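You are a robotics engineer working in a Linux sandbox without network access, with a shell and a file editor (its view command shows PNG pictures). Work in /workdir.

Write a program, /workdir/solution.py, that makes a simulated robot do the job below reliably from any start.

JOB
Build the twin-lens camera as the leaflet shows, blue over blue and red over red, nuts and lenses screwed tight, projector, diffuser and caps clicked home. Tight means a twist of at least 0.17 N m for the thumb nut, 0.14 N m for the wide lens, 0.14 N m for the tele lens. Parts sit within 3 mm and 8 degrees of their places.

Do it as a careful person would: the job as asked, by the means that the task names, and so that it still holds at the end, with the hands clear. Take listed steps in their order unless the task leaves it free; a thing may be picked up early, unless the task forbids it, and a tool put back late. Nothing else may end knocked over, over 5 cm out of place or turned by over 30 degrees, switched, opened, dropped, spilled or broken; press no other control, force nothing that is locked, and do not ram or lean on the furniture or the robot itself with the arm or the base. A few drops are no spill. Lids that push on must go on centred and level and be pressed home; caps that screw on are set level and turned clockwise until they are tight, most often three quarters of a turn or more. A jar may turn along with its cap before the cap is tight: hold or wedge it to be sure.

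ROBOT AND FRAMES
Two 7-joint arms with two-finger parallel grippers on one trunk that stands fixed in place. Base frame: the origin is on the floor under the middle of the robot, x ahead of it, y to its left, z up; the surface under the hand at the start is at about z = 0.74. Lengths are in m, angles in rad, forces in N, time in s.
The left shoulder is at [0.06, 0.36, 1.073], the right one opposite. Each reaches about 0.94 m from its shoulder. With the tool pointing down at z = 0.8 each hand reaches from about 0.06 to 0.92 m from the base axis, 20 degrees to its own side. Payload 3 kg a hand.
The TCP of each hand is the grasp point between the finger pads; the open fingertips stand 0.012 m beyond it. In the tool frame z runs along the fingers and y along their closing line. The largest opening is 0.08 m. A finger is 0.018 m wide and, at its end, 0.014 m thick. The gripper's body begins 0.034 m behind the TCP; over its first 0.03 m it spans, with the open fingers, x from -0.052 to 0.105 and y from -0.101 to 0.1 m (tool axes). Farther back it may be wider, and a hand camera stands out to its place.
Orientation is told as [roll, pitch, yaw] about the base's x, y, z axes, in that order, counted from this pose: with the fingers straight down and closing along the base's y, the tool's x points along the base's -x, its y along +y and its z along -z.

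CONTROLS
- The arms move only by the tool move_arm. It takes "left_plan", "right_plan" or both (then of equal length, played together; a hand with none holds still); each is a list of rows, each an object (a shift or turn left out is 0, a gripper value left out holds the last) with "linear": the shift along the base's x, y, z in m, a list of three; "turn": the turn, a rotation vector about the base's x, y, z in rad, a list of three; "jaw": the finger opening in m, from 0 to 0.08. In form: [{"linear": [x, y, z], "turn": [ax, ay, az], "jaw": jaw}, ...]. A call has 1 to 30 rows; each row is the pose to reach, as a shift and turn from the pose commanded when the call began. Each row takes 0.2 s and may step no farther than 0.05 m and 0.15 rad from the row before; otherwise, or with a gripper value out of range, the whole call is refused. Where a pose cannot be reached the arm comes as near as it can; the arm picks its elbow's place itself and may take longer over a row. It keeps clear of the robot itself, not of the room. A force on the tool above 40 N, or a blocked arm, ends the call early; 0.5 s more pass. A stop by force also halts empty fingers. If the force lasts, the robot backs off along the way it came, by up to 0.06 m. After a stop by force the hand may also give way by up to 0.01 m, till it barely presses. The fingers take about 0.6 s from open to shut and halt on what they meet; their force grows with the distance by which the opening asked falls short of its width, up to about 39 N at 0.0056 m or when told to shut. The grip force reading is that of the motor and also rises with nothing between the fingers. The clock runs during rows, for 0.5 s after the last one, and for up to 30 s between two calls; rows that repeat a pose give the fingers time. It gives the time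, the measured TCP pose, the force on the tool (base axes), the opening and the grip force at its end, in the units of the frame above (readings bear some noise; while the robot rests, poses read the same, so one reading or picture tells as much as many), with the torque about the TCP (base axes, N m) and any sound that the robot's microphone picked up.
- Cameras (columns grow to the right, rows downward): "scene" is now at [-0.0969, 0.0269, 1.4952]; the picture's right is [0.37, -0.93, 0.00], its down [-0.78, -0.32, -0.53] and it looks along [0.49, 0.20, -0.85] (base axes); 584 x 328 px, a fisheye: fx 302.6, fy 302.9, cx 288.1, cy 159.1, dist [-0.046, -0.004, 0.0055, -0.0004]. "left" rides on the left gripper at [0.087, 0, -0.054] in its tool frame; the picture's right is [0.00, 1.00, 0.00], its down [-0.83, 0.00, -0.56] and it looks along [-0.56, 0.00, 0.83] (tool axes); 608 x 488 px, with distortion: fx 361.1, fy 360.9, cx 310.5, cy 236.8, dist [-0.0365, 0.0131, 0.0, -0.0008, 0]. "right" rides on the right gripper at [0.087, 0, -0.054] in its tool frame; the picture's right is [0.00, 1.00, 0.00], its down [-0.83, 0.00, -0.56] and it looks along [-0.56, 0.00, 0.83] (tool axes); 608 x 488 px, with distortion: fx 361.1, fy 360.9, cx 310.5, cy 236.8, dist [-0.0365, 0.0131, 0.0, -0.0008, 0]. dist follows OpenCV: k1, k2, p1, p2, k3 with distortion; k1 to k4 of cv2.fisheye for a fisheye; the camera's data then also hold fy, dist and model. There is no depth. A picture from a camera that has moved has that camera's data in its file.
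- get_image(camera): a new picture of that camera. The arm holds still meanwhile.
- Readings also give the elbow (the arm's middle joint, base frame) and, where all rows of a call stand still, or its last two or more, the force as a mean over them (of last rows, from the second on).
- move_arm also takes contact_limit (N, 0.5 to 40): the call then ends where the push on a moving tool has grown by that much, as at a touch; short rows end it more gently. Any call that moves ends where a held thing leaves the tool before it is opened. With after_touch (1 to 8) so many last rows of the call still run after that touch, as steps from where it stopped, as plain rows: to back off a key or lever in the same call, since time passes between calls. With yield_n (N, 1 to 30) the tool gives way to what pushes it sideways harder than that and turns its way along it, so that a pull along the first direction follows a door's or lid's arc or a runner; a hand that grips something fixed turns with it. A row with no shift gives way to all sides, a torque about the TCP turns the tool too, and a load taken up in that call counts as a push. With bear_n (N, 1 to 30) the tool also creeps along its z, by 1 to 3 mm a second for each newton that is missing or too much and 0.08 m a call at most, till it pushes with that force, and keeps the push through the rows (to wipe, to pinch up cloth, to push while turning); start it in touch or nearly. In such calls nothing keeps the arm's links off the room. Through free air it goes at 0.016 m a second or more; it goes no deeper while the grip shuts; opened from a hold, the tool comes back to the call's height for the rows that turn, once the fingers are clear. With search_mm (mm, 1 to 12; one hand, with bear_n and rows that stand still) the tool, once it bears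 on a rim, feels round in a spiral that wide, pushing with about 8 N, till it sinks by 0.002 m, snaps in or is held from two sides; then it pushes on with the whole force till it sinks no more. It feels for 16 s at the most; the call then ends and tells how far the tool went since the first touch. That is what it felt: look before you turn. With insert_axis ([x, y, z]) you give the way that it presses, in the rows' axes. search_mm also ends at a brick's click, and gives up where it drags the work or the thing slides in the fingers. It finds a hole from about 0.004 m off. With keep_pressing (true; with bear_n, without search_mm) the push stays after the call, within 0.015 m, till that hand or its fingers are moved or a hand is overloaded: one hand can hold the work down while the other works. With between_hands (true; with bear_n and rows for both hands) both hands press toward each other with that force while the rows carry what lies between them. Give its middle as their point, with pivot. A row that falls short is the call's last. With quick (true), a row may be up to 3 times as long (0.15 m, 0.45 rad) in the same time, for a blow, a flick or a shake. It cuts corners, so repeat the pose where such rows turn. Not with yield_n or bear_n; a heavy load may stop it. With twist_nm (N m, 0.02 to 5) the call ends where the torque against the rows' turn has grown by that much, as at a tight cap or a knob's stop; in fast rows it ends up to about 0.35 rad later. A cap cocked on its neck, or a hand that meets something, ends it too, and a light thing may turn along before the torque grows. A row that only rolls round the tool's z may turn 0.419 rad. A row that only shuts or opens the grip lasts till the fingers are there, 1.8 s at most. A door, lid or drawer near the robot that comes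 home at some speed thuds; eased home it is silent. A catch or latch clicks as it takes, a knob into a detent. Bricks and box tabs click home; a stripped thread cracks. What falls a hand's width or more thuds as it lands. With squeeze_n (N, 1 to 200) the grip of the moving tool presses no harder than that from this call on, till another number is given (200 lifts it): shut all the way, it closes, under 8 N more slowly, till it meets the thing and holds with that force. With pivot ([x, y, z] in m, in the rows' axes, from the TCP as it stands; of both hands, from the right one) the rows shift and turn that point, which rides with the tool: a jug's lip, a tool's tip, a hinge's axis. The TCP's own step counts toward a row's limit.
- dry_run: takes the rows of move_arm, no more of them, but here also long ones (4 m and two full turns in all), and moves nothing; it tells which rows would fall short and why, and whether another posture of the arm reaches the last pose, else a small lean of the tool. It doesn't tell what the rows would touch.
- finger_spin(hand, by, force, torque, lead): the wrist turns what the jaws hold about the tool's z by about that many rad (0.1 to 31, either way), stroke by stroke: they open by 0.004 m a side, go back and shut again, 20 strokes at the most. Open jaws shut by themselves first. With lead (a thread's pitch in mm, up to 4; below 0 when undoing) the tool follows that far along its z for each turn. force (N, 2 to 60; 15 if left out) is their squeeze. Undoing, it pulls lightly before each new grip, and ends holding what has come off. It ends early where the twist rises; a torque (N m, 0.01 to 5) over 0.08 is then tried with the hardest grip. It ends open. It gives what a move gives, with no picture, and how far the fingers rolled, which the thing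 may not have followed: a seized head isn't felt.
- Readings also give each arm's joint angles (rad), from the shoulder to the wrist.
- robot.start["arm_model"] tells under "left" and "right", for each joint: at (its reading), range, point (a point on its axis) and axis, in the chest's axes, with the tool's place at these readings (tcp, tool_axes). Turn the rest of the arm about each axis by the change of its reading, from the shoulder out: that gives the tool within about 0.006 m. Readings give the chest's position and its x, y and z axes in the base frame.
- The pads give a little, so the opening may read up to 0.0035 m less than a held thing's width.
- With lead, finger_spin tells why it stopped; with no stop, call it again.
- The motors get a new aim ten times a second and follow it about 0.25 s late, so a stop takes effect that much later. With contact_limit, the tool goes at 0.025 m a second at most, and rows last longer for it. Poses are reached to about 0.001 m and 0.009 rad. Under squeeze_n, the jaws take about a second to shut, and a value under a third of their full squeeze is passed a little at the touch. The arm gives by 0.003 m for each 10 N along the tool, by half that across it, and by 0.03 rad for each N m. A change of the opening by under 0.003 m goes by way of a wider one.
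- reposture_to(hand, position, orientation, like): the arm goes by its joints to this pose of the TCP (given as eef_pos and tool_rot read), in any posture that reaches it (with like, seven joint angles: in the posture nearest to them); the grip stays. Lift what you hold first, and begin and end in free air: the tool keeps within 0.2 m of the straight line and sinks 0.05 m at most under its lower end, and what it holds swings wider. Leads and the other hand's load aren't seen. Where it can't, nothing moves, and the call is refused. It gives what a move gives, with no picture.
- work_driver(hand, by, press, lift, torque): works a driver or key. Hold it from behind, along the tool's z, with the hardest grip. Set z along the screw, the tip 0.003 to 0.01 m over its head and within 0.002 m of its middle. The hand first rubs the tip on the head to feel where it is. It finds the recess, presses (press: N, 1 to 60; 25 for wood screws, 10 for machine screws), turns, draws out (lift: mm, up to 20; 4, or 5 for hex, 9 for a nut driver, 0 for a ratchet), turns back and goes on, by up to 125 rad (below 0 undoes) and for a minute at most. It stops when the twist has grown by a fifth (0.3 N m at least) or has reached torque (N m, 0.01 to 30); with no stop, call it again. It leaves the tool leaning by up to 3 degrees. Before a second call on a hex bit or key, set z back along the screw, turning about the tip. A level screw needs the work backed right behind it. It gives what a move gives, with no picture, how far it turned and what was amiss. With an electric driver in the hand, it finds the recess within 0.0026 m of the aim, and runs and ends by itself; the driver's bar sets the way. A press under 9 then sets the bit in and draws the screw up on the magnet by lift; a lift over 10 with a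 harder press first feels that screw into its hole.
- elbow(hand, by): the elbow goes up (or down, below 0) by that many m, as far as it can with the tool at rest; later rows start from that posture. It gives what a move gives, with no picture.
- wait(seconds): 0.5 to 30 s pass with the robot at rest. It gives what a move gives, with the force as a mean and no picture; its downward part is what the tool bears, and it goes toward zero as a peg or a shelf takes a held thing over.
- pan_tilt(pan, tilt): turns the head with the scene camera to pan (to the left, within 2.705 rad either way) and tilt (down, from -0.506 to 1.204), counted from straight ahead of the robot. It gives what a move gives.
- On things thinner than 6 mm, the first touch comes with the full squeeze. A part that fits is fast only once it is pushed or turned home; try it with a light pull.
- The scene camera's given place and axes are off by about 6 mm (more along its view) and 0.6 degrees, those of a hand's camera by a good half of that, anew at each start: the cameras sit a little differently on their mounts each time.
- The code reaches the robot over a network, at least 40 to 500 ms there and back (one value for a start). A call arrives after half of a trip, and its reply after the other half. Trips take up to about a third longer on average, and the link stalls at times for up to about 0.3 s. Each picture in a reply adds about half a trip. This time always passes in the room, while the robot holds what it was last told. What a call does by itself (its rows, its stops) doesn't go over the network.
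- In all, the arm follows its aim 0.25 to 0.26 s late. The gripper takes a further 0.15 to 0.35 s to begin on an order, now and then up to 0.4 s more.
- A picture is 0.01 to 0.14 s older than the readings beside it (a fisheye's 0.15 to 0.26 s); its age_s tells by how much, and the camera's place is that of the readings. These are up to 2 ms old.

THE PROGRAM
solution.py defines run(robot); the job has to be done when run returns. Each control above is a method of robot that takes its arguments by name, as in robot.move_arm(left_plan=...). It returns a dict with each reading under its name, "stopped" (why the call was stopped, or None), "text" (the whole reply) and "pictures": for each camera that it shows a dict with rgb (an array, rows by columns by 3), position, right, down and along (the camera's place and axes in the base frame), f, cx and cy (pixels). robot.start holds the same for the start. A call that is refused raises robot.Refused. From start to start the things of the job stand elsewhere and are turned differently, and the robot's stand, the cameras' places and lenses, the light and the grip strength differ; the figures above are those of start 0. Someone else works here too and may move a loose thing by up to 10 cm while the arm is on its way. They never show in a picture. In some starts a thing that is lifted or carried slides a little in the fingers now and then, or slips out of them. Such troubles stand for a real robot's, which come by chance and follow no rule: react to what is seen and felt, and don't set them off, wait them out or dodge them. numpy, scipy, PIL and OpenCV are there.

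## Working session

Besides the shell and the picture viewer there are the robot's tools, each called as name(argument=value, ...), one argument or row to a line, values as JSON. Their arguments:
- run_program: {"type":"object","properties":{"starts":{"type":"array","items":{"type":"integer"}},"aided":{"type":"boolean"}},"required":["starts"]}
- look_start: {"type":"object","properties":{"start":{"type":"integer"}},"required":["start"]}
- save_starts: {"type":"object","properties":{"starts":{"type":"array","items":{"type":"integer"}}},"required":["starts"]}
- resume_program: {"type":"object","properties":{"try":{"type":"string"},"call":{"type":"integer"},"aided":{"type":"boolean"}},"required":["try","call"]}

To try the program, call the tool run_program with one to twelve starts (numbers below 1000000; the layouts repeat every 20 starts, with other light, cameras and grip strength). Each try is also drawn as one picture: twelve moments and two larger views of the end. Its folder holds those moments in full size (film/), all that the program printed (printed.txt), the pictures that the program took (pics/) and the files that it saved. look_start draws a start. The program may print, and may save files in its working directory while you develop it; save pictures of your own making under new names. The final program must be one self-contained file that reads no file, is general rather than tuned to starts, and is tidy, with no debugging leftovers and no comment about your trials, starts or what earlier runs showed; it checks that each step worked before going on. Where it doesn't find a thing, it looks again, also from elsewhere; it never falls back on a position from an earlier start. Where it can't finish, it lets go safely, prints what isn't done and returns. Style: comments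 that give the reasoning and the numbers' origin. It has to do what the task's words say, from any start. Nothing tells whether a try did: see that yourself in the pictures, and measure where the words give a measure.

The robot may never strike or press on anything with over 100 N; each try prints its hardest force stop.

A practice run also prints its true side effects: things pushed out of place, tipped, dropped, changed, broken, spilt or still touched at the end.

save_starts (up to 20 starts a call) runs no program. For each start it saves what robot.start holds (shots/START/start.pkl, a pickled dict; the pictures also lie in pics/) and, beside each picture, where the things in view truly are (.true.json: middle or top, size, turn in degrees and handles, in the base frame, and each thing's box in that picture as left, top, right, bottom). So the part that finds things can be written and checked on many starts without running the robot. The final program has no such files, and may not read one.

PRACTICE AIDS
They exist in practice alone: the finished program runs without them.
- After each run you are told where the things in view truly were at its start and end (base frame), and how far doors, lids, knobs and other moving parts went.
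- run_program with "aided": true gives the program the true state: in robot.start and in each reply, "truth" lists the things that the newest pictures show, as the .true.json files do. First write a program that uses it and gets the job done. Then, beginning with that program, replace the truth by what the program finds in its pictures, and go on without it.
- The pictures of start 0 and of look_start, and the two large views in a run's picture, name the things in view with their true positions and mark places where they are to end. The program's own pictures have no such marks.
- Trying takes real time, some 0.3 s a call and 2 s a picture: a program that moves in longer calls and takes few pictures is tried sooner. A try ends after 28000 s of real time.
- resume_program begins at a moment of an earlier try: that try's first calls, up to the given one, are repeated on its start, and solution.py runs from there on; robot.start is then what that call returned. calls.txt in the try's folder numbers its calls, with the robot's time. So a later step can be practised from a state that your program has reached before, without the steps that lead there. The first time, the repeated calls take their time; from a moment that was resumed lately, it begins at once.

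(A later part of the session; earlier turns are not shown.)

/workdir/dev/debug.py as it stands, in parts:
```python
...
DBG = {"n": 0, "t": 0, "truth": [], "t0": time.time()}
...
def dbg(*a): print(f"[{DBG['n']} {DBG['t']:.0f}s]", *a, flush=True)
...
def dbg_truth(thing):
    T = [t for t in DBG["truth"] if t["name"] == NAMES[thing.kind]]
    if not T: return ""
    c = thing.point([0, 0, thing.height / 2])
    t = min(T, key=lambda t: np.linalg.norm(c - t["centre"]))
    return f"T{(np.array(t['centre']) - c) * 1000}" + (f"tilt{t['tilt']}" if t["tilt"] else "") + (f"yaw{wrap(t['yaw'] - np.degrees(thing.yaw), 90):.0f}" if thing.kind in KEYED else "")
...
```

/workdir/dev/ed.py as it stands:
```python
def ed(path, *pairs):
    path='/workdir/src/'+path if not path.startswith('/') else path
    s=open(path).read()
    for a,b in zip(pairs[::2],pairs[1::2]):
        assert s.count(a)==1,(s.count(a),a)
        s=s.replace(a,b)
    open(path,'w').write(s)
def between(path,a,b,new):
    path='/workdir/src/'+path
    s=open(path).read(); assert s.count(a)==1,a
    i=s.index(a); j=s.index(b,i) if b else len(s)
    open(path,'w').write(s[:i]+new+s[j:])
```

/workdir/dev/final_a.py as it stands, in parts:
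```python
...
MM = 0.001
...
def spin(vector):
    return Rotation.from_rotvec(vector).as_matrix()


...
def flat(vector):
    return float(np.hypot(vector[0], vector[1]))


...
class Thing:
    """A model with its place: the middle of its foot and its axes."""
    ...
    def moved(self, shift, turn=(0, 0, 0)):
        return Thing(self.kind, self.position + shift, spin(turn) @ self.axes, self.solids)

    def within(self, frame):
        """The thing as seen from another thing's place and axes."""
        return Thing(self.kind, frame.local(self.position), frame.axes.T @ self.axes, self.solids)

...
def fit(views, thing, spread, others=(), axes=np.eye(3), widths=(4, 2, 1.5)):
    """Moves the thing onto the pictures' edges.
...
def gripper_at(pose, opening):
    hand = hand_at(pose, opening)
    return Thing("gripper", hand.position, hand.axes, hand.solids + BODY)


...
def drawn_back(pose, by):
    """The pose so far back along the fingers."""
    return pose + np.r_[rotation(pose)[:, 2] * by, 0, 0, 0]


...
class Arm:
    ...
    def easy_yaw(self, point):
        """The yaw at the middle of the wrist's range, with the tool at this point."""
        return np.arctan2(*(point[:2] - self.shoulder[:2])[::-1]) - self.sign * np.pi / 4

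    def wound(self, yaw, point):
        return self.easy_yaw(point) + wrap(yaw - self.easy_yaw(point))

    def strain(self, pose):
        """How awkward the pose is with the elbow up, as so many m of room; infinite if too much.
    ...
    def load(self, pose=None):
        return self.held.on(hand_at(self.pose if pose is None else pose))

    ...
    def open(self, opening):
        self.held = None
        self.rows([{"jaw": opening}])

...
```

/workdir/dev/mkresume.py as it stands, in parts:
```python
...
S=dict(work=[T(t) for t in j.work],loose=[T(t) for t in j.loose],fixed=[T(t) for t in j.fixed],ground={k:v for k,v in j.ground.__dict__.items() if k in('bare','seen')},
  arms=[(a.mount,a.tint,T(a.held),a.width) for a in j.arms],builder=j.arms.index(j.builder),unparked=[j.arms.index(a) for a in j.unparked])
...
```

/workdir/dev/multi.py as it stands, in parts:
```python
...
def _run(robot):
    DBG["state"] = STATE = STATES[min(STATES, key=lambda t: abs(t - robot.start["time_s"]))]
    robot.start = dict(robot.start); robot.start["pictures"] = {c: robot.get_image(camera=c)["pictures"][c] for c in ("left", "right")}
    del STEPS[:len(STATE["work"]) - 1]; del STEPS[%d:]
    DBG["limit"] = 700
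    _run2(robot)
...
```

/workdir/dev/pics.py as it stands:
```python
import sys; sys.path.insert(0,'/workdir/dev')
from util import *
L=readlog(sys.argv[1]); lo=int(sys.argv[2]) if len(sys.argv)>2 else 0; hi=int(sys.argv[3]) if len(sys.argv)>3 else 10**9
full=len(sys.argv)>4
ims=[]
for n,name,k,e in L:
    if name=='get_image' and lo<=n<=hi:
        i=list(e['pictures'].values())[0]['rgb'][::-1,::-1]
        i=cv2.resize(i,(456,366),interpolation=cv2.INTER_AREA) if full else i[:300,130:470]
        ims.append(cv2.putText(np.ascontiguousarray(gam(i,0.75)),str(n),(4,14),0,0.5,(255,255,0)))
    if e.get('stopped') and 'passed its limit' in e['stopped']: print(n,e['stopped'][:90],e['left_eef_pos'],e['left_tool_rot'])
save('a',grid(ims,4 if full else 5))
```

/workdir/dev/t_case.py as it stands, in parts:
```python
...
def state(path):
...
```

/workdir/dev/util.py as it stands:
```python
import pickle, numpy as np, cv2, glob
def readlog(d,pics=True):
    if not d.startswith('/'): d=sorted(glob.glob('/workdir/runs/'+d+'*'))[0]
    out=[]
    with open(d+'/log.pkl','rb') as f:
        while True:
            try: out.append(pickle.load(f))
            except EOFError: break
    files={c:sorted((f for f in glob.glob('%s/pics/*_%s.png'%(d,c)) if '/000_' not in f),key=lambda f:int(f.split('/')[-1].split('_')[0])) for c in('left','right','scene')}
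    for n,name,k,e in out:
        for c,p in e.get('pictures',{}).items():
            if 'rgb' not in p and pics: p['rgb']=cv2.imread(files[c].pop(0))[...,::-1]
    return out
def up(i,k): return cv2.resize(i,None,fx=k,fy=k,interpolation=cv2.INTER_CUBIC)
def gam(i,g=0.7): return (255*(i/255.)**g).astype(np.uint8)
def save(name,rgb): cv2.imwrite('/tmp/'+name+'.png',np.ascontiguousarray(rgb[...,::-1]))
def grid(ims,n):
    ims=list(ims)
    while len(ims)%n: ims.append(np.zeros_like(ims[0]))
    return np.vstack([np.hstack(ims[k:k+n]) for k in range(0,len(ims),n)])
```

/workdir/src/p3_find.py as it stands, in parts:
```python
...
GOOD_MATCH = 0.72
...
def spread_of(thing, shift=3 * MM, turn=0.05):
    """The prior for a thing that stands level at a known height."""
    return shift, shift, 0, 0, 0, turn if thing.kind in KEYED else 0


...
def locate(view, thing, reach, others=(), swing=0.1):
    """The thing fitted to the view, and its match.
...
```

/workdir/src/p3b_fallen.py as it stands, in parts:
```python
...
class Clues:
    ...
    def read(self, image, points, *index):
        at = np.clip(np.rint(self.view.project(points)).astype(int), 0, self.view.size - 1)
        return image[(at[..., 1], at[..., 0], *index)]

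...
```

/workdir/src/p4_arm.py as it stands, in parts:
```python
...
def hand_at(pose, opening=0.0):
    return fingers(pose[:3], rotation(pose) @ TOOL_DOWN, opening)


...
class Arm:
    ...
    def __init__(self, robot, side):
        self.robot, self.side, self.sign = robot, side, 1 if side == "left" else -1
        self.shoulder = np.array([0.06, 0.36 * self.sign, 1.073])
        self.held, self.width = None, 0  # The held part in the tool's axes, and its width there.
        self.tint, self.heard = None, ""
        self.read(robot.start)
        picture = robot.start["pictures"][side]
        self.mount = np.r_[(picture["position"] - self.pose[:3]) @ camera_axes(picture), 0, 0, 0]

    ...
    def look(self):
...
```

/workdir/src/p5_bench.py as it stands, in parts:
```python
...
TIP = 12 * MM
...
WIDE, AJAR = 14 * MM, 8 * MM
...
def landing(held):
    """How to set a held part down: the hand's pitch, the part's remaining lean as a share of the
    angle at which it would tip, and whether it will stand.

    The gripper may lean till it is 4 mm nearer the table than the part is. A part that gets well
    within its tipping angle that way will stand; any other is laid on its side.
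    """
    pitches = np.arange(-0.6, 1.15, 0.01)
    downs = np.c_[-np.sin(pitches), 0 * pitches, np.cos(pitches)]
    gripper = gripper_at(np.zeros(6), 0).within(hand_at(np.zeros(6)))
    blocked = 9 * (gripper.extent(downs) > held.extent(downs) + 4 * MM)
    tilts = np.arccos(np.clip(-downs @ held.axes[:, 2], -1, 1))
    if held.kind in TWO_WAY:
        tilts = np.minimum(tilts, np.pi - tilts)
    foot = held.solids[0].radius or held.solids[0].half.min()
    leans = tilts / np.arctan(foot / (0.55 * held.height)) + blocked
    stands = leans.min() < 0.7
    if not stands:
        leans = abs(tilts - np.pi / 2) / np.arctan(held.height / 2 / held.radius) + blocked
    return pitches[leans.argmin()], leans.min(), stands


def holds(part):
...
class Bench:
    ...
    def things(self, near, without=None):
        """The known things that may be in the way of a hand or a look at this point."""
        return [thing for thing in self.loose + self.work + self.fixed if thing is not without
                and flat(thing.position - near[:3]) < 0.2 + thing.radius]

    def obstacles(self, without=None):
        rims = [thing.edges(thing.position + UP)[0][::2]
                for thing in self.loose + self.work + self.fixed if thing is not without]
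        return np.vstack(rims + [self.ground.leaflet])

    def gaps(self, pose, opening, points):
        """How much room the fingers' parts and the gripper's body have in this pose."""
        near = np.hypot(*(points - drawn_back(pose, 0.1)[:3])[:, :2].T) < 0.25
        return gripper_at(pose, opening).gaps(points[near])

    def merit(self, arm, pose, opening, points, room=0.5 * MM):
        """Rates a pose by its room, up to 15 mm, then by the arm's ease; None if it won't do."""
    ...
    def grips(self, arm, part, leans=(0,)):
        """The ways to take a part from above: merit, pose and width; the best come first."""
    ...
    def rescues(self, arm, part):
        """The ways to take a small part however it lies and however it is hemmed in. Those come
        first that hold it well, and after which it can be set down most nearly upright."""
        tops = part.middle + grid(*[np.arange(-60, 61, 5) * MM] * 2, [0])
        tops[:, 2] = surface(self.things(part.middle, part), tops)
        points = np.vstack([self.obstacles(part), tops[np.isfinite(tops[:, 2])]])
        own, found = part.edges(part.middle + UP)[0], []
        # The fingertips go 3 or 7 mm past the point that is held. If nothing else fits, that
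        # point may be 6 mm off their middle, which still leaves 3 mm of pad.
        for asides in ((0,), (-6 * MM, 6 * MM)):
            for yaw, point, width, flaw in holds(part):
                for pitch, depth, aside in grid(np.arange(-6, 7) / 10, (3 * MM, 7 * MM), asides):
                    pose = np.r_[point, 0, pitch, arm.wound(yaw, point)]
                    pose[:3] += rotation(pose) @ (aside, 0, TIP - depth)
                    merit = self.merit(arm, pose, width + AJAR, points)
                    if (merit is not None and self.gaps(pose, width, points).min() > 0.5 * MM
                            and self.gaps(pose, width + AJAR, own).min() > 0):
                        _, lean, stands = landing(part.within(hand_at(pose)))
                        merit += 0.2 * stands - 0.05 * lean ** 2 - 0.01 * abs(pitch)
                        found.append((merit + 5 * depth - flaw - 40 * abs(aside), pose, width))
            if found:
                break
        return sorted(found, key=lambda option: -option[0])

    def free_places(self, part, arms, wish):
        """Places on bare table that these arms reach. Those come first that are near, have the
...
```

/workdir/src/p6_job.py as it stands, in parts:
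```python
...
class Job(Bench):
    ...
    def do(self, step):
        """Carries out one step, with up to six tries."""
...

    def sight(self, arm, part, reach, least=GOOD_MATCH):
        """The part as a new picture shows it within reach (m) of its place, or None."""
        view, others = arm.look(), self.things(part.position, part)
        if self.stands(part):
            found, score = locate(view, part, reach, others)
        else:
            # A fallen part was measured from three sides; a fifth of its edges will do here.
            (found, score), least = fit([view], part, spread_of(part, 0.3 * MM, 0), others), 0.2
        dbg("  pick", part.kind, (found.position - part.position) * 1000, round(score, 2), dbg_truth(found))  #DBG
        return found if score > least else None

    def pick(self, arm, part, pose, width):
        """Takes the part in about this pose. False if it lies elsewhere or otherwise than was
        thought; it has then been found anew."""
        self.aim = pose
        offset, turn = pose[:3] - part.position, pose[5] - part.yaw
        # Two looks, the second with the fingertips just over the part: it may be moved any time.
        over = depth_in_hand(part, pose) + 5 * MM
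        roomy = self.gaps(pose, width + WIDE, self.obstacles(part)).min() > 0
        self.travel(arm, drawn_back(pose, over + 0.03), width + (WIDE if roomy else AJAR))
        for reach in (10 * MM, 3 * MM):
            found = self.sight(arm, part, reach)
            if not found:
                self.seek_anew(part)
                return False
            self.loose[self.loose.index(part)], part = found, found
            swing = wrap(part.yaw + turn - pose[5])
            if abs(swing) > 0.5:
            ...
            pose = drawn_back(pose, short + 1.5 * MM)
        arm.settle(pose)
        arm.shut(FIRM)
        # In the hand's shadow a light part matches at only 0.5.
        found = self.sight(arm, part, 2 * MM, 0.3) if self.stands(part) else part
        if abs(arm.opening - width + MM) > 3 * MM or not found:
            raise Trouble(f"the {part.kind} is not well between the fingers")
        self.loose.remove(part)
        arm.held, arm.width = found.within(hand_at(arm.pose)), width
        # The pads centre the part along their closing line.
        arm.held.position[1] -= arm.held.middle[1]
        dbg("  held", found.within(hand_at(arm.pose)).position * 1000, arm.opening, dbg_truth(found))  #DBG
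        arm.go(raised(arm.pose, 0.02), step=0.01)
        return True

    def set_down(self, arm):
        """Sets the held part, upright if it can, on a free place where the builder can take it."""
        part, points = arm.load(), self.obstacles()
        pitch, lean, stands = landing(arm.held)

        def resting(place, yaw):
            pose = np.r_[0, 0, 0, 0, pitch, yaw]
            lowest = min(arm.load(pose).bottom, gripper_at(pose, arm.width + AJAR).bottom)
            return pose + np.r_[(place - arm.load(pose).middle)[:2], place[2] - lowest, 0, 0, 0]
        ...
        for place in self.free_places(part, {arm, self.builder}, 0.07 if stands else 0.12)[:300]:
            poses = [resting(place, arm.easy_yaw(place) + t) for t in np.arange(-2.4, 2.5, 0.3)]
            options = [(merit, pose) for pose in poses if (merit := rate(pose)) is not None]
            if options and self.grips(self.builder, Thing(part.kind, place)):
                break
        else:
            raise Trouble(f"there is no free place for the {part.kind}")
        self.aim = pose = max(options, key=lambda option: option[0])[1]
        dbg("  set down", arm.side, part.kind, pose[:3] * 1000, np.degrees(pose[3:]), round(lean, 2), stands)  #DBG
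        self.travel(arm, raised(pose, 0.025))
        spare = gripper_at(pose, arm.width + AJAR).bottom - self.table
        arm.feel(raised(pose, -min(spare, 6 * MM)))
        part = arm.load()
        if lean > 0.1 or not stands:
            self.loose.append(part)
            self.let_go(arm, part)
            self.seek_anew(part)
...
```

```bash
cd /workdir/dev && ./py mkresume.py 046_start172 212 /tmp/res172.py | tail -1; cat > /tmp/t3.py <<'E'
exec(open('/workdir/dev/t_case.py').read().split("if __name__")[0])
job=state('/tmp/res172.pkl'); S=pickle.load(open('/tmp/res172.pkl','rb'))
arm=job.arms[1]; arm.held=Thing(*S['arms'][1][2]); arm.width=S['arms'][1][3]; print(job.builder.side,landing(arm.held))
part=Thing('board',[.602,-.077,.754],spin([np.pi,0,0])); P=np.array(job.free_places(part,{arm,job.builder},.12)); print(len(P),P[:300].min(0),P[:300].max(0),P.min(0),P.max(0))
pitch=landing(arm.held)[0]; points=job.obstacles()
def resting(place, yaw):
    pose = np.r_[0, 0, 0, 0, pitch, yaw]
    lowest = min(arm.load(pose).bottom, gripper_at(pose, arm.width + AJAR).bottom)
    return pose + np.r_[(place - arm.load(pose).middle)[:2], place[2] - lowest, 0, 0, 0]
for place in P[[0,100,200,400,600,800]]:
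    print(place)
    for t in np.arange(-2.4,2.5,.6):
        pose=resting(place,arm.easy_yaw(place)+t); lying=arm.load(pose); yaw=arm.wound(np.arctan2(*-lying.axes[1::-1,2]),pose); p2=drawn_back(np.r_[lying.middle,0,-.3,yaw],TIP)
        print('   %.1f'%t,*['%.2f %.0f %.0f |'%(arm.strain(p),job.gaps(p,arm.width+AJAR,points).min()*1000,(gripper_at(p,.04).bottom-.74)*1000) for p in(pose,p2)],end='')
    print()
E
./py /tmp/t3.py
```

```text
steps done 0 [None, 'board']
left (np.float64(0.9800000000000014), np.float64(0.3565670050448001), np.False_)
199 [ 0.38 -0.28  0.74] [0.66 0.29 0.74] [ 0.38 -0.28  0.74] [0.66 0.29 0.74]Traceback (most recent call last):
  File "/tmp/t3.py", line 10, in <module>
    for place in P[[0,100,200,400,600,800]]:
                 ~^^^^^^^^^^^^^^^^^^^^^^^^^
IndexError: index 200 is out of bounds for axis 0 with size 199
```

```bash
cd /workdir && f(){ grep -v -e unwind -e '  work' -e '  pick' runs/046_start$1/printed.txt | awk -F'[][ ]+' -v a=$2 -v b=$3 '/^\[/{n=$2} n>=a&&n<=b' | cut -c1-150; echo; }; f 171 110 330 | head -24; f 170 395 640; f 176 395 470; f 177 150 230
```

```text
[116 201s]   held [-0.6 -0.3 16.5] 0.0256 T[0.4 0.4 0. ]yaw0
[119 207s] INJECTED at row 4 of 8
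[119 207s]   STOP injected slip [448.5 127.  809.1   0.5   0.1 -84.6]
board: the board left the fingers
[134 234s] seek board [384. 126.] 0.74 [385.4 128.2 746.3] 0 T[-0.4 -0.2  0.7]yaw-0
[134 234s]   shift right board 0 [  0.    0.  166.2] 26.6 [0. 0. 1.]
[150 294s] seek board [384. 130.] 0.76 [385.5 128.3 746.9] 0 T[-0.5 -0.3  0.1]yaw-0
[150 294s]   shift right board 0 [  0.    0.  166.1] 26.6 [0. 0. 1.]
[165 350s] seek board [384. 130.] 0.76 [385.4 128.1 746.5] 0 T[-0.4 -0.1  0.5]yaw-0
[165 350s]   shift right board 0 [  0.    0.  166.1] 26.6 [0. 0. 1.]
[180 408s] seek board [384. 130.] 0.76 [385.3 128.2 747. ] 0 T[-0.3 -0.2 -0. ]yaw-0
[180 408s]   shift right board 0 [  0.   0. 166.] 26.6 [0. 0. 1.]
[198 469s] seek board [384. 130.] 0.76 [385.5 128.3 746.5] 0 T[-0.5 -0.3  0.5]yaw-0
[198 469s]   shift right board 0 [  0.   0. 166.] 26.6 [0. 0. 1.]
[215 532s] seek board [384. 130.] 0.79 [385.3 128.2 747.1] 0 T[-0.3 -0.2 -0.1]yaw-0
[215 532s]   shift right board 0 [  0.   0. 166.] 26.6 [0. 0. 1.]
[232 595s] seek board [384. 130.] 0.77 [385.4 128.2 746.7] 0 T[-0.4 -0.2  0.3]yaw-0
[232 595s]   shift right board 0 [  0.   0. 166.] 26.6 [0. 0. 1.]
[249 657s] seek board [384. 130.] 0.77 [385.4 128.2 747.1] 0 T[-0.4 -0.2 -0.1]yaw-0
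[249 657s]   shift right board 0 [  0.    0.  166.1] 26.6 [0. 0. 1.]
[266 715s] seek board [384. 130.] 0.75 [385.4 128.1 746.5] 0 T[-0.4 -0.1  0.5]yaw-0
board: the board could not be taken
[268 741s]   shift left board 0 [   0.    -8.6 -193.9] 26.6 [-8.6  0.   1. ]
[282 769s] seek board [384. 130.] 0.81 [385.4 128.4 746.7] 0 T[-0.4 -0.4  0.3]yaw-0
[396 581s] INJECTED at row 9 of 12
[396 581s]   STOP injected slip [660.2 169.8 835.8  -0.4  -0.1 -68.7]
projector: the projector left the fingers
[410 604s] seek projector [564.  90.] 0.85 [564.8  90.5 750.5] 91 T[0.2 0.5 0.5]tilt90
[410 604s]   shift right projector 91 [  0.  -17.2 -32.8] 21.4 [56.7 64.1  1. ]
[426 633s]   held [-19.6  -0.2  10.3] 0.0209 T[-1.   1.2  0.5]tilt90
[427 634s]   set down right projector [538.4  74.7 767.9] [  0.   56.7 155.9] 0.64 True
[447 677s] seek projector [512.  98.] 0.93 [514.3  95.7 751. ] 89 T[-0.3  0.3 -0. ]tilt90
[447 677s]   shift left projector 89 [  0.    0.  -40.2] 21.4 [-1.1  0.   0. ]
[459 704s]   held [-20.5  -0.4   5.3] 0.0207 T[-0.6  0.8 -0. ]tilt90
[460 705s]   set down left projector [505.2  25.  755.6] [  0.   -1.1 -99.8] 0.0 False
[474 731s] seek projector [504.  18.] 0.95 [504.5  18.2 751.2] 90 T[-0.5 -0.2 -0.2]tilt90
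[474 731s]   shift left projector 90 [   0.   -22.9 -100.8] 21.4 [56.7 38.2  1. ]
[486 756s]   held [-18.6  -0.2  12.8] 0.0208 T[-0.2 -0.1 -0.2]tilt90
[487 758s]   set down left projector [525.7  28.6 767.3] [   0.    56.1 -148.9] 0.4 True
[506 793s] seek projector [524.  30.] 0.98 [525.4  29.6 753.7] 0 T[-0.4 -0.6 -0.7]
[516 814s]   held [-0.6 -0.  25.3] 0.0208 T[-0.   0.1  0.5]
[519 820s] INJECTED at row 10 of 13
[519 820s]   STOP injected slip [ 661.5  170.2  834.4    0.1    0.  -102.6]
projector: the projector left the fingers
[533 845s] seek projector [600. 214.] 0.83 [600.6 214.7 750.7] 88 T[ 0.4 -0.7  0.3]tilt90
[533 845s]   shift left projector 88 [  0.  -22.9 -39.9] 21.4 [-20.6   0.2   0. ]
projector: the hand met something beside the projector
[558 894s] seek projector [604. 214.] 0.95 [600.8 214.7 750.8] 89 T[ 0.2 -0.7  0.2]tilt90
[558 894s]   shift left projector 89 [  0.  -22.9 -40.5] 21.4 [-21.8   0.3   0. ]
projector: the hand met something beside the projector
[583 942s] seek projector [600. 214.] 0.9 [600.8 214.7 751. ] 88 T[ 0.2 -0.7 -0. ]tilt90
[583 942s]   shift left projector 88 [  0.  -22.9 -40.1] 21.4 [-21.2   0.1   0. ]
[593 968s]   held [13.   0.   2.7] 0.0204 T[-0.2  0.6 -0. ]tilt90
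[594 970s]   set down left projector [539.8 632.3 758. ] [  0.  -21.2 -84.4] 0.0 False
[613 1009s] seek projector [540. 630.] 0.96 [540.6 631.  751.2] 88 T[ 0.4  0.  -0.2]tilt90
[613 1009s]   shift left projector 88 [  0.  -17.2  96. ] 21.4 [56.7 54.1  1. ]
[626 1036s]   held [-19.2   0.6  11.7] 0.021 T[ 0.6  0.1 -0.2]tilt90
[627 1037s]   set down left projector [548.1 640.4 767.9] [ 0.  56.7 87.8] 0.53 True

[401 869s] seek filter [424. 198.] 0.74 [424.2 199.9 751.7] 99 T[ 0.8  1.1 -1.7]tilt90
[401 869s]   shift left filter 99 [  0.   22.9 -35.7] 14.0 [-27.5  17.    0. ]
[413 900s]   held [ 0.3 -6.7  3.3] 0.0134 T[-1.1 -0.  -1.7]tilt90
[414 901s]   set down left filter [438.9 507.8 758. ] [  0.  -27.5 -58.4] 0.18 False
[432 942s] seek filter [440. 506.] 0.97 [440.7 504.6 750.4] 89 T[ 0.3 -0.6 -0.4]tilt90
[432 942s]   shift left filter 89 [   0.   -17.2 -147.8] 19.400000000000002 [49.9 45.5  1. ]
[443 967s]   held [ 2.9 -0.2  5.9] 0.019 T[ 0.7 -0.1 -0.4]tilt90
[444 968s]   set down left filter [443.3 507.7 761.6] [ 0.  51.  27.6] 0.44 True
[463 1014s] seek filter [432. 506.] 0.91 [437.5 504.6 747. ] 0 T[0.5 0.4 0. ]

[161 295s] seek board [432. 270.] 0.92 [433.7 270.9 748. ] 177 T[-0.7  0.1 -1. ]tilt180yaw0
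[161 295s]   shift left board 177 [   0.   -11.5 -203.5] 37.6 [ 55.6 141.2   0. ]
[171 336s]   held [-0.4 -0.2  7.4] 0.037 T[-1.2  0.2 -1. ]tilt180yaw-1
[172 337s]   set down left board [397.3 554.8 766.7] [  0.   55.6 -64.7] 1.42 False
[191 378s] seek board [392. 566.] 0.87 [390.5 566.8 755.8] 114 T[-0.5  0.2 -0.8]tilt114yaw0
[191 378s]   shift left board 114 [  0.  -28.6 -64.2] 37.6 [48.7 54.   1. ]
[201 416s]   held [-1.1 -0.2  5.3] 0.0377 T[ 0.9 -0.3 -0.8]tilt115yaw-1
[202 418s]   set down left board [397.  560.5 759.1] [  0.   48.7 -47.6] 0.54 True
[219 451s] seek board [400. 562.] 0.88 [398.9 562.1 747.5] 1 T[ 0.1 -0.1 -0.5]yaw-0
```

```bash
cd /workdir && grep -e '  pick' -e held runs/046_start171/printed.txt | sed -n 5,24p | cut -c1-100; cd dev; ./py pics.py 046_start171 134 141 full; cp /tmp/a.png /tmp/b.png; ./py pics.py 046_start170 533 545 full; ./py - <<'E'
from util import *
a,b=cv2.imread('/tmp/a.png'),cv2.imread('/tmp/b.png'); cv2.imwrite('/tmp/a.png',np.vstack([b,a]))
for n,name,k,e in readlog('046_start170',False):
    if 539<=n<=546 or 566<=n<=571:
        print(n,name,{a:b for a,b in k.items() if 'plan' not in a},e.get('left_eef_pos'),e.get('left_opening'),e.get('left_ft_force'),(e.get('stopped') or '')[:40])
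E
```

```text
[138 269s]   pick board [-0.4 -0.   0. ] 0.59 T[ 0.  -0.2  0. ]yaw0
[154 327s]   pick board [-0.5 -0.   0. ] 0.55 T[-0.1 -0.3  0. ]yaw0
[169 384s]   pick board [-0.2 -0.   0. ] 0.54 T[-0.2 -0.1  0. ]yaw0
[187 445s]   pick board [-0.1 -0.   0. ] 0.55 T[-0.3 -0.2  0. ]yaw0
[204 507s]   pick board [-0.4 -0.2  0. ] 0.54 T[-0.1 -0.1  0. ]yaw0
[220 569s]   pick board [-0.2  0.   0. ] 0.58 T[-0.2 -0.2  0. ]yaw0
[238 634s]   pick board [-0.2 -0.2  0. ] 0.52 T[-0.2 -0.   0. ]yaw0
[255 692s]   pick board [-0.2 -0.   0. ] 0.55 T[-0.2 -0.2  0. ]yaw0
[271 746s]   pick board [-0.2  0.1  0. ] 0.51 T[-0.2 -0.2  0. ]yaw-0
[285 798s]   pick board [-0.1 -0.   0. ] 0.57 T[-0.3 -0.3  0. ]yaw1
[299 848s]   pick board [-0. -0.  0.] 0.59 T[-0.3 -0.2  0. ]yaw-0
[312 896s]   pick board [ 0.1 -0.1  0. ] 0.44 T[-0.5 -0.2  0. ]yaw-0
[326 945s]   pick board [-0. -0.  0.] 0.45 T[-0.4 -0.1  0. ]yaw0
[340 994s]   pick board [-0.1  0.1  0. ] 0.34 T[-0.2 -0.2  0. ]yaw-0
[353 1039s]   pick board [-0.3 -0.   0. ] 0.32 T[-0.1 -0.2  0. ]yaw-0
[367 1089s]   pick board [-0.1  0.   0. ] 0.45 T[-0.2 -0.3  0. ]yaw-0
[385 1148s]   pick board [-0.3  0.1  0. ] 0.94 T[-0.2 -0.2  0. ]yaw-0
[388 1152s]   pick board [0. 0. 0.] 0.95 T[-0.2 -0.3  0. ]yaw-0
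[397 1161s]   pick board [0.3 0.5 0. ] 0.93 T[-0.5  0.2  0. ]yaw-0
[397 1161s]   held [-0.3  0.  17.9] 0.0258 T[-0.5  0.2  0. ]yaw-0
539 move_arm {} [0.5918, 0.222, 0.7774] 0.0357 [0.9, 0.7, 1.4] 
540 wait {'seconds': 0.5} [0.5919, 0.2209, 0.777] 0.0357 [-0.1, 0.1, 0.5] 
541 get_image {'camera': 'left'} None None None 
542 move_arm {} [0.5919, 0.2215, 0.7778] 0.0357 [0.3, 0.1, -0.7] 
543 move_arm {'contact_limit': 3} [0.5965, 0.2185, 0.7652] 0.0357 [-0.2, 0.2, -0.1] stopped in row 7 (left hand): the force 
544 move_arm {} [0.5956, 0.2175, 0.7651] 0.0435 [-1.9, -0.1, 1.2] 
545 move_arm {} [0.5775, 0.2335, 0.8197] 0.0437 [0.3, -0.1, -0.6] 
546 move_arm {} [0.6018, 0.2134, 0.9308] 0.0798 [-0.5, -0.2, -0.2] 
566 move_arm {} [0.5931, 0.2211, 0.7778] 0.036 [0.5, -0.9, 0.0] 
567 move_arm {} [0.5921, 0.221, 0.7777] 0.036 [-0.9, 1.0, -0.3] 
568 move_arm {'contact_limit': 3} [0.5975, 0.2174, 0.7618] 0.0359 [-0.7, 0.4, 1.2] stopped in row 8 (left hand): the force 
569 move_arm {} [0.5967, 0.2164, 0.7619] 0.043 [-2.3, -1.4, 0.5] 
570 move_arm {} [0.5799, 0.2325, 0.817] 0.0438 [0.2, -0.1, 0.0] 
571 move_arm {} [0.6004, 0.2134, 0.9313] 0.0797 [0.3, -0.3, -0.4] 
```

View /tmp/a.png

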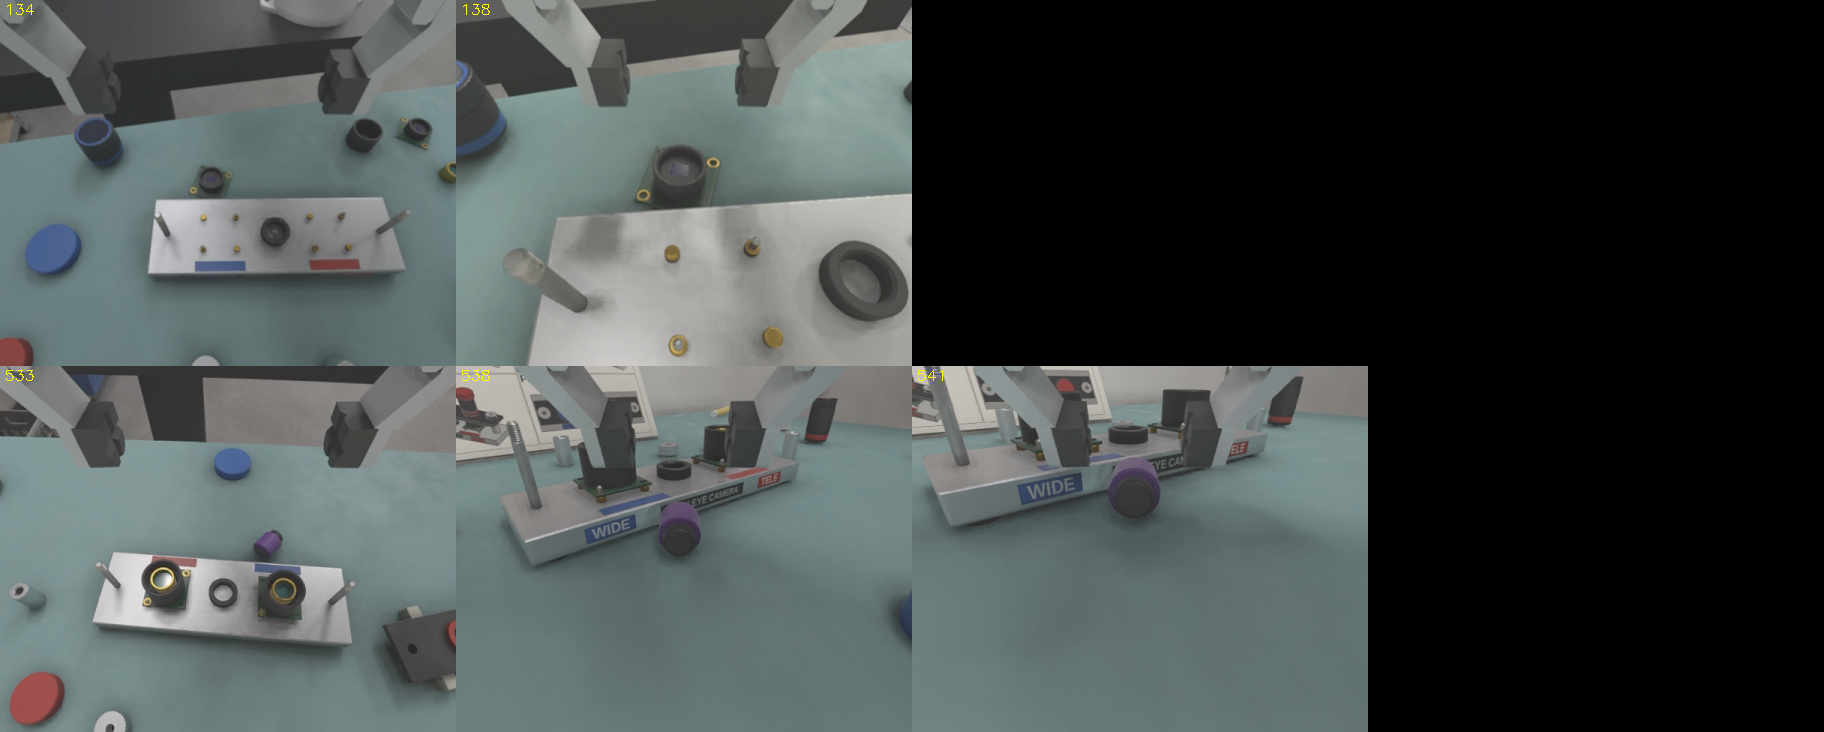

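```bash
cd /workdir && grep -h -B7 -A3 "nut is not well" runs/046_start17[45]/printed.txt | grep -v unwind | cut -c1-150; cd dev; cat > e1.py <<'E'
from ed import *
ed('p5_bench.py','''    if not stands:
        leans = abs(tilts - np.pi / 2) / np.arctan(held.height / 2 / held.radius) + blocked
''','''    if not stands:
        # A board on its side rests on an edge and on its barrel's rim, 25 degrees past level.
        side = np.radians(115 if held.kind == "board" else 90)
        leans = abs(tilts - side) / np.arctan(held.height / 2 / held.radius) + blocked
''','''                        _, lean, stands = landing(part.within(hand_at(pose)))
                        merit += 0.2 * stands - 0.05 * lean ** 2 - 0.01 * abs(pitch)
''','''                        final, lean, stands = landing(part.within(hand_at(pose)))
                        merit += 0.2 * stands - 0.1 * lean ** 2 - 0.02 * (pitch ** 2 + final ** 2)
''')
ed('p4_arm.py','''        self.tint, self.heard = None, ""
''','''        self.taken_at, self.tint, self.heard = None, None, ""
''')
between('p6_job.py','    def sight(self','    def pick(self','''    def sight(self, arm, part, reach, least=GOOD_MATCH):
        """The part as a new picture shows it within reach (m) of its place, or None."""
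        view, others = arm.look(), self.things(part.position, part)
        if self.stands(part):
            found, score = locate(view, part, reach, others)
            dbg("  pick", part.kind, (found.position - part.position) * 1000, round(score, 2), dbg_truth(found))  #DBG
            if score > least:
                return found
        # Glare may wash out its colours; then its edges must show that it hasn't moved. A fallen
        # part was measured from three sides, so a fifth of its edges will do.
        found, share = fit([view], part, spread_of(part, 0.3 * MM, 0), others)
        dbg("  pick edges", part.kind, (found.position - part.position) * 1000, round(share, 2), dbg_truth(found))  #DBG
        return found if share > (0.6 if self.stands(part) else 0.2) else None

''')
ed('p6_job.py','self.obstacles(part)).min() > 0\n','self.obstacles(part)).min() > 2 * MM\n',
'''        arm.held, arm.width = found.within(hand_at(arm.pose)), width
''','''        arm.held, arm.width, arm.taken_at = found.within(hand_at(arm.pose)), width, pose
''')
between('p6_job.py','    def set_down(self','        dbg("  set down"','''    def berth(self, arm, pitch, stands, arms):
        """The pose at this pitch that puts the held part on a free place that these arms reach."""
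        part, points = arm.load(), self.obstacles()

        def resting(place, yaw):
            pose = np.r_[0, 0, 0, 0, pitch, yaw]
            lowest = min(arm.load(pose).bottom, gripper_at(pose, arm.width + AJAR).bottom)
            return pose + np.r_[(place - arm.load(pose).middle)[:2], place[2] - lowest, 0, 0, 0]

        def rate(pose):
            poses = [pose]
            if not stands:
                # A part laid on its side has to suit the grip that will then stand it up.
                lying = arm.load(pose)
                yaw = arm.wound(np.arctan2(*-lying.axes[1::-1, 2]), pose)
                poses.append(drawn_back(np.r_[lying.middle, 0, -0.3, yaw], TIP))
            merits = [self.merit(arm, pose, arm.width + AJAR, points) for pose in poses]
            return None if None in merits or max(map(arm.strain, poses)) > 0.1 else sum(merits)

        for place in self.free_places(part, arms, 0.07 if stands else 0.12):
            poses = [resting(place, arm.easy_yaw(place) + t) for t in np.arange(-2.4, 2.5, 0.3)]
            options = [(merit, pose) for pose in poses if (merit := rate(pose)) is not None]
            if options and all(self.grips(taker, Thing(part.kind, place)) for taker in arms):
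                return max(options, key=lambda option: option[0])[1]
        return None

    def set_down(self, arm):
        """Sets the held part down, if it can upright and where the builder can take it. If there
        is no free place for that at all, it goes back to where it was taken."""
        pitch, lean, stands = landing(arm.held)
        pose = self.berth(arm, pitch, stands, {arm, self.builder}) if stands else None
        if pose is None:
            pose = self.berth(arm, pitch, stands, {arm})
        if pose is None:
            pose, stands = arm.taken_at, False
            self.shunned.append(pose)
        self.aim = pose
''')
ed('p6_job.py','arm.side, part.kind, pose[:3] * 1000, np.degrees(pose[3:]), round(lean','arm.side, arm.held.kind, pose[:3] * 1000, np.degrees(pose[3:]), round(lean')
E
./py e1.py; rm e1.py; sed -n '/def set_down/,/def let_go/p' ../src/p6_job.py
```

```text
nut: the nut left the fingers
[655 1029s]   work [-0.1 -0.1  0. ] 0.0006 0.83 0.8 T[ 0.8  0.5 -0.1]yaw-0
[655 1029s] seek nut [628. 202.] 0.94 [628.6 201.4 747.5] 1 T[ 0.4 -0.4 -0.5]
[655 1029s]   shift left nut 0 [ 0.  17.2  7.7] 23.6 [17.2  0.   1. ]
[661 1049s]   pick nut [-0.  -0.1  0. ] 0.99 T[ 0.4 -0.5 -0. ]
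[664 1051s]   pick nut [ 0.1 -0.1  0. ] 1.0 T[ 0.3 -0.3 -0. ]
[673 1059s]   pick nut [0. 0. 0.] 0.0 
nut: the nut is not well between the fingers
[675 1062s]   shift left nut 0 [   0.   -17.2 -172.3] 23.6 [-17.2   0.    1. ]
[680 1071s]   pick nut [ 0.  -0.6  0. ] 0.95 T[ 0.3  0.3 -0. ]
[683 1073s]   pick nut [ 0.2 -0.   0. ] 0.96 T[ 0.1  0.3 -0. ]
--
[807 1385s]   work [-1.9  1.   0. ] 0.0158 0.74 0.79 T[ 0.5  1.  -0.1]yaw-0
[807 1385s]   confirm nut [-0.   0.6  0. ] 0.0 0.97 1.0 T[-0.1  0.4 -0. ] T[-0.1  1.  -0. ]
[807 1385s] == nut 98
[812 1394s]   pick nut [-0.1  0.3  0. ] 0.98 T[ 0.1 -0.1 -0. ]
[815 1396s]   pick nut [-0.4 -0.3  0. ] 0.98 T[ 0.6  0.1 -0. ]
[822 1403s]   pick nut [0.  0.6 0. ] 0.0 T[ 0.5  0.5 -0. ]
nut: the nut is not well between the fingers
[827 1410s]   pick nut [0.5 0.4 0. ] 0.98 T[ 0.1  0.7 -0. ]
[830 1412s]   pick nut [-0.3 -0.1  0. ] 0.97 T[ 0.4  0.8 -0. ]
[839 1422s]   pick nut [ 0.2 -0.9  0. ] 1.0 T[-0.9  0.7 -0. ]
    def set_down(self, arm):
        """Sets the held part down, if it can upright and where the builder can take it. If there
        is no free place for that at all, it goes back to where it was taken."""
        pitch, lean, stands = landing(arm.held)
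        pose = self.berth(arm, pitch, stands, {arm, self.builder}) if stands else None
        if pose is None:
            pose = self.berth(arm, pitch, stands, {arm})
        if pose is None:
            pose, stands = arm.taken_at, False
            self.shunned.append(pose)
        self.aim = pose
        dbg("  set down", arm.side, arm.held.kind, pose[:3] * 1000, np.degrees(pose[3:]), round(lean, 2), stands)  #DBG
        self.travel(arm, raised(pose, 0.025))
        spare = gripper_at(pose, arm.width + AJAR).bottom - self.table
        arm.feel(raised(pose, -min(spare, 6 * MM)))
        part = arm.load()
        if lean > 0.1 or not stands:
            self.loose.append(part)
            self.let_go(arm, part)
            self.seek_anew(part)
        else:
            self.loose.append(Thing(part.kind, [*part.position[:2], self.table], rz(part.yaw)))
            self.let_go(arm, part)

    def let_go(self, arm, part):
```

```bash
cd /workdir/dev && cat > e1.py <<'E'
from ed import *
ed('p6_job.py','''            if score > least:
                return found
''','''            if score > least:
                return found
            part = found if flat(found.position - part.position) < 2 * MM else part
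''')
E
./py e1.py; rm e1.py; grep INJECTED ../runs/046_start177/printed.txt; (./py mkresume.py 046_start172 119 /tmp/res172.py | tail -1;  ./py mkresume.py 046_start171 120 /tmp/res171.py | tail -1) & n=$(grep INJECTED ../runs/046_start177/printed.txt | tail -1 | sed -E 's/^\[([0-9]+) .*/\1/'); ./py mkresume.py 046_start177 $((n+1)) /tmp/res177.py | tail -1; wait; ./py multi.py 1 046_start172:118 046_start171:119 046_start177:$n; cd ..; sed -i 's/"limit"\] = 700/"limit"] = 1000/' /tmp/multi.py; ./build.sh /tmp/multi.py
```

```text
[149 274s] INJECTED at row 20 of 24
[236 502s] INJECTED at row 18 of 24
steps done 0 [None, None]
steps done 0 [None, None]
steps done 1 [None, None]
046_start172:118 200.6
046_start171:119 207.4
046_start177:236 502.5
2092 solution.py
```

resume_program(
  try="046_start172",
  call=118,
  aided=true,
)

```text
start 172: the program ran to its end; ended at 462 s after 109 calls; force stops 0; side effects: none; picture: runs/047_start172/film.png
truly, at the start (base frame, m): camera base middle [0.41, 0.07, 0.771], turned -103.0 degrees; sensor board middle [0.646, 0.105, 0.747], turned 158.0 degrees; filter cell middle [0.583, 0.183, 0.747], turned -171.0 degrees; light baffle middle [0.664, 0.353, 0.751], turned -158.0 degrees; spacer middle [0.565, 0.057, 0.755], turned -22.0 degrees; sensor board middle [0.47, 0.265, 0.747], turned -120.0 degrees; filter cell middle [0.518, 0.202, 0.747], turned 171.0 degrees; light baffle middle [0.474, 0.456, 0.751], turned 137.0 degrees; front plate middle [0.579, 0.351, 0.759], turned -81.0 degrees; thumb nut middle [0.391, -0.383, 0.747], turned 71.0 degrees; dot projector middle [0.68, -0.302, 0.753], turned 99.0 degrees; diffuser middle [0.642, 0.014, 0.749], turned -176.0 degrees; wide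 lens middle [0.568, -0.162, 0.76], turned -99.0 degrees; lens cap middle [0.481, -0.195, 0.746], turned -25.0 degrees; tele lens middle [0.613, -0.273, 0.77], turned -85.0 degrees; lens cap middle [0.526, -0.02, 0.746], turned -115.0 degrees
truly, at the end (base frame, m): camera base middle [0.41, 0.07, 0.771], turned -103.0 degrees; sensor board middle [0.421, 0.119, 0.769], turned 78.0 degrees; filter cell middle [0.583, 0.183, 0.747], turned -171.0 degrees; light baffle middle [0.664, 0.353, 0.751], turned -158.0 degrees; spacer middle [0.565, 0.057, 0.755], turned -22.0 degrees; sensor board middle [0.618, -0.079, 0.747], turned -75.0 degrees; filter cell middle [0.518, 0.202, 0.747], turned 171.0 degrees; light baffle middle [0.474, 0.456, 0.751], turned 137.0 degrees; spacer middle [0.395, -0.109, 0.755], turned 123.0 degrees; front plate middle [0.579, 0.351, 0.759], turned -81.0 degrees; thumb nut middle [0.479, -0.316, 0.747], turned -66.0 degrees; thumb nut middle [0.391, -0.383, 0.747], turned 71.0 degrees; dot projector middle [0.68, -0.302, 0.753], turned 99.0 degrees; diffuser middle [0.642, 0.014, 0.749], turned -176.0 degrees; wide lens middle [0.568, -0.162, 0.76], turned -99.0 degrees; lens cap middle [0.481, -0.195, 0.746], turned -25.0 degrees
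[14 223s]   work [0.1 0.2 0. ] 0.0011 0.87 0.82 T[ 0.6  0.1 -0.1]yaw-0
[14 223s] seek board [432. 138.] 0.93 [429.3 135.2 766.9] 171 T[ 0.7 -0.2  0.1]tilt171yaw0
[14 223s] == board -50
[14 223s]   shift right board 171 [  0.  -17.2 103.9] 37.6 [41.8  0.4  0. ]
[17 257s]   unwind right 0.36 -> 0.305 [ 0.   0.1  0.4 -2.  -3.   0. ]
[19 259s]   pick edges board [-0.   0.7  0. ] 0.65 T[ 0.7 -1.   0.1]tilt171yaw0
[22 261s]   pick edges board [-0.1  0.4  0. ] 0.67 T[ 0.8 -1.4  0.1]tilt171yaw0
[26 267s]   held [-0.5  0.3  8. ] 0.0366 T[-0.2 -1.4  0.1]tilt171yaw0
[27 268s]   set down right board [ 771.8 -418.7  765.4] [ 0.  41.8 91. ] 0.01 False
[44 309s]   unwind right -0.58 -> 0.038 [ 0.3  0.1  0.4 -3.   0.   4. ]
[46 310s] seek board [ 772. -426.] 0.85 [ 771.9 -428.3  755.2] 114 T[ 0.1  0.3 -0.2]tilt114yaw-1
[46 310s]   shift right board 114 [  0.  -28.6  97.6] 37.6 [48.7 53.9  1. ]
[49 341s]   unwind right 0.48 -> 0.106 [ 0.5  0.3  0.1 -1.  -1.   0. ]
[52 344s]   pick edges board [0.2 0.1 0. ] 0.64 T[-0.   0.2 -0.2]tilt114yaw-1
[55 346s]   pick edges board [0.1 0.2 0. ] 0.62 T[-0.1 -0.  -0.2]tilt114yaw-1
[63 356s]   held [-2.   0.2  5. ] 0.0373 T[-0.1 -0.  -0.2]tilt115yaw-1
[64 358s]   set down right board [618.3 -87.6 759.7] [  0.   49.3 104.8] 0.53 True
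[82 394s] seek board [616. -78.] 0.82 [617.4 -79.1 746.5] 1 T[0.6 0.1 0.5]yaw0
[86 427s]   pick board [0.3 0.3 0. ] 0.95 T[0.  0.3 0. ]yaw-0
[89 429s]   pick board [ 0.5 -0.1  0. ] 0.95 T[-0.5  0.4  0. ]yaw-0
[96 437s]   pick board [ 0.  -0.4  0. ] 0.97 T[-0.6 -0.2  0. ]yaw-0
[96 437s]   held [ 0.1 -0.2 17.2] 0.0259 T[-0.6 -0.2  0. ]yaw-0
[101 445s]   grip [ 0.7  0.  -0.5] [-0.   0.8 -0.4] 0.8 0.82 T[-0.4  0.7 -0. ]yaw-0 T[-0.4  0.  -0.5]yaw-1
[101 445s]   work [-0.  -0.3  0. ] -0.0043 0.66 0.95 T[ 0.7  0.4 -0.1]yaw0
[101 445s]   host [0.  0.1 0. ] 0.0003 0.64
[102 447s]   aim T[-0.7  0.7 -0. ]yaw0 T[ 0.7  0.3 -0.1]yaw0
[103 448s]   touch 4.8  T[0.1 0.7 0.2]yaw0
[104 455s]   STOP stopped in row 2 (left hand): it sank and bears again, or is held from two sides; the commanded pose is now the measured one [421.2 118.2 778.8   0.1  -0.3 -87.1]
[104 455s]   search -0.4  T[-0.2  0.7  0.4]yaw-0
[108 458s]   work [ 0.9 -0.   0. ] 0.004 0.73 0.9 T[-0.2  0.4 -0.1]yaw-0
[108 458s]   confirm board [-0.1  0.1  0. ] 0.0116 0.91 0.94 T[-0.2  0.5  0. ]yaw0 T[-0.3  0.6  0. ]yaw1
The camera is built.
[109 462s] real time 401 cpu 75
```

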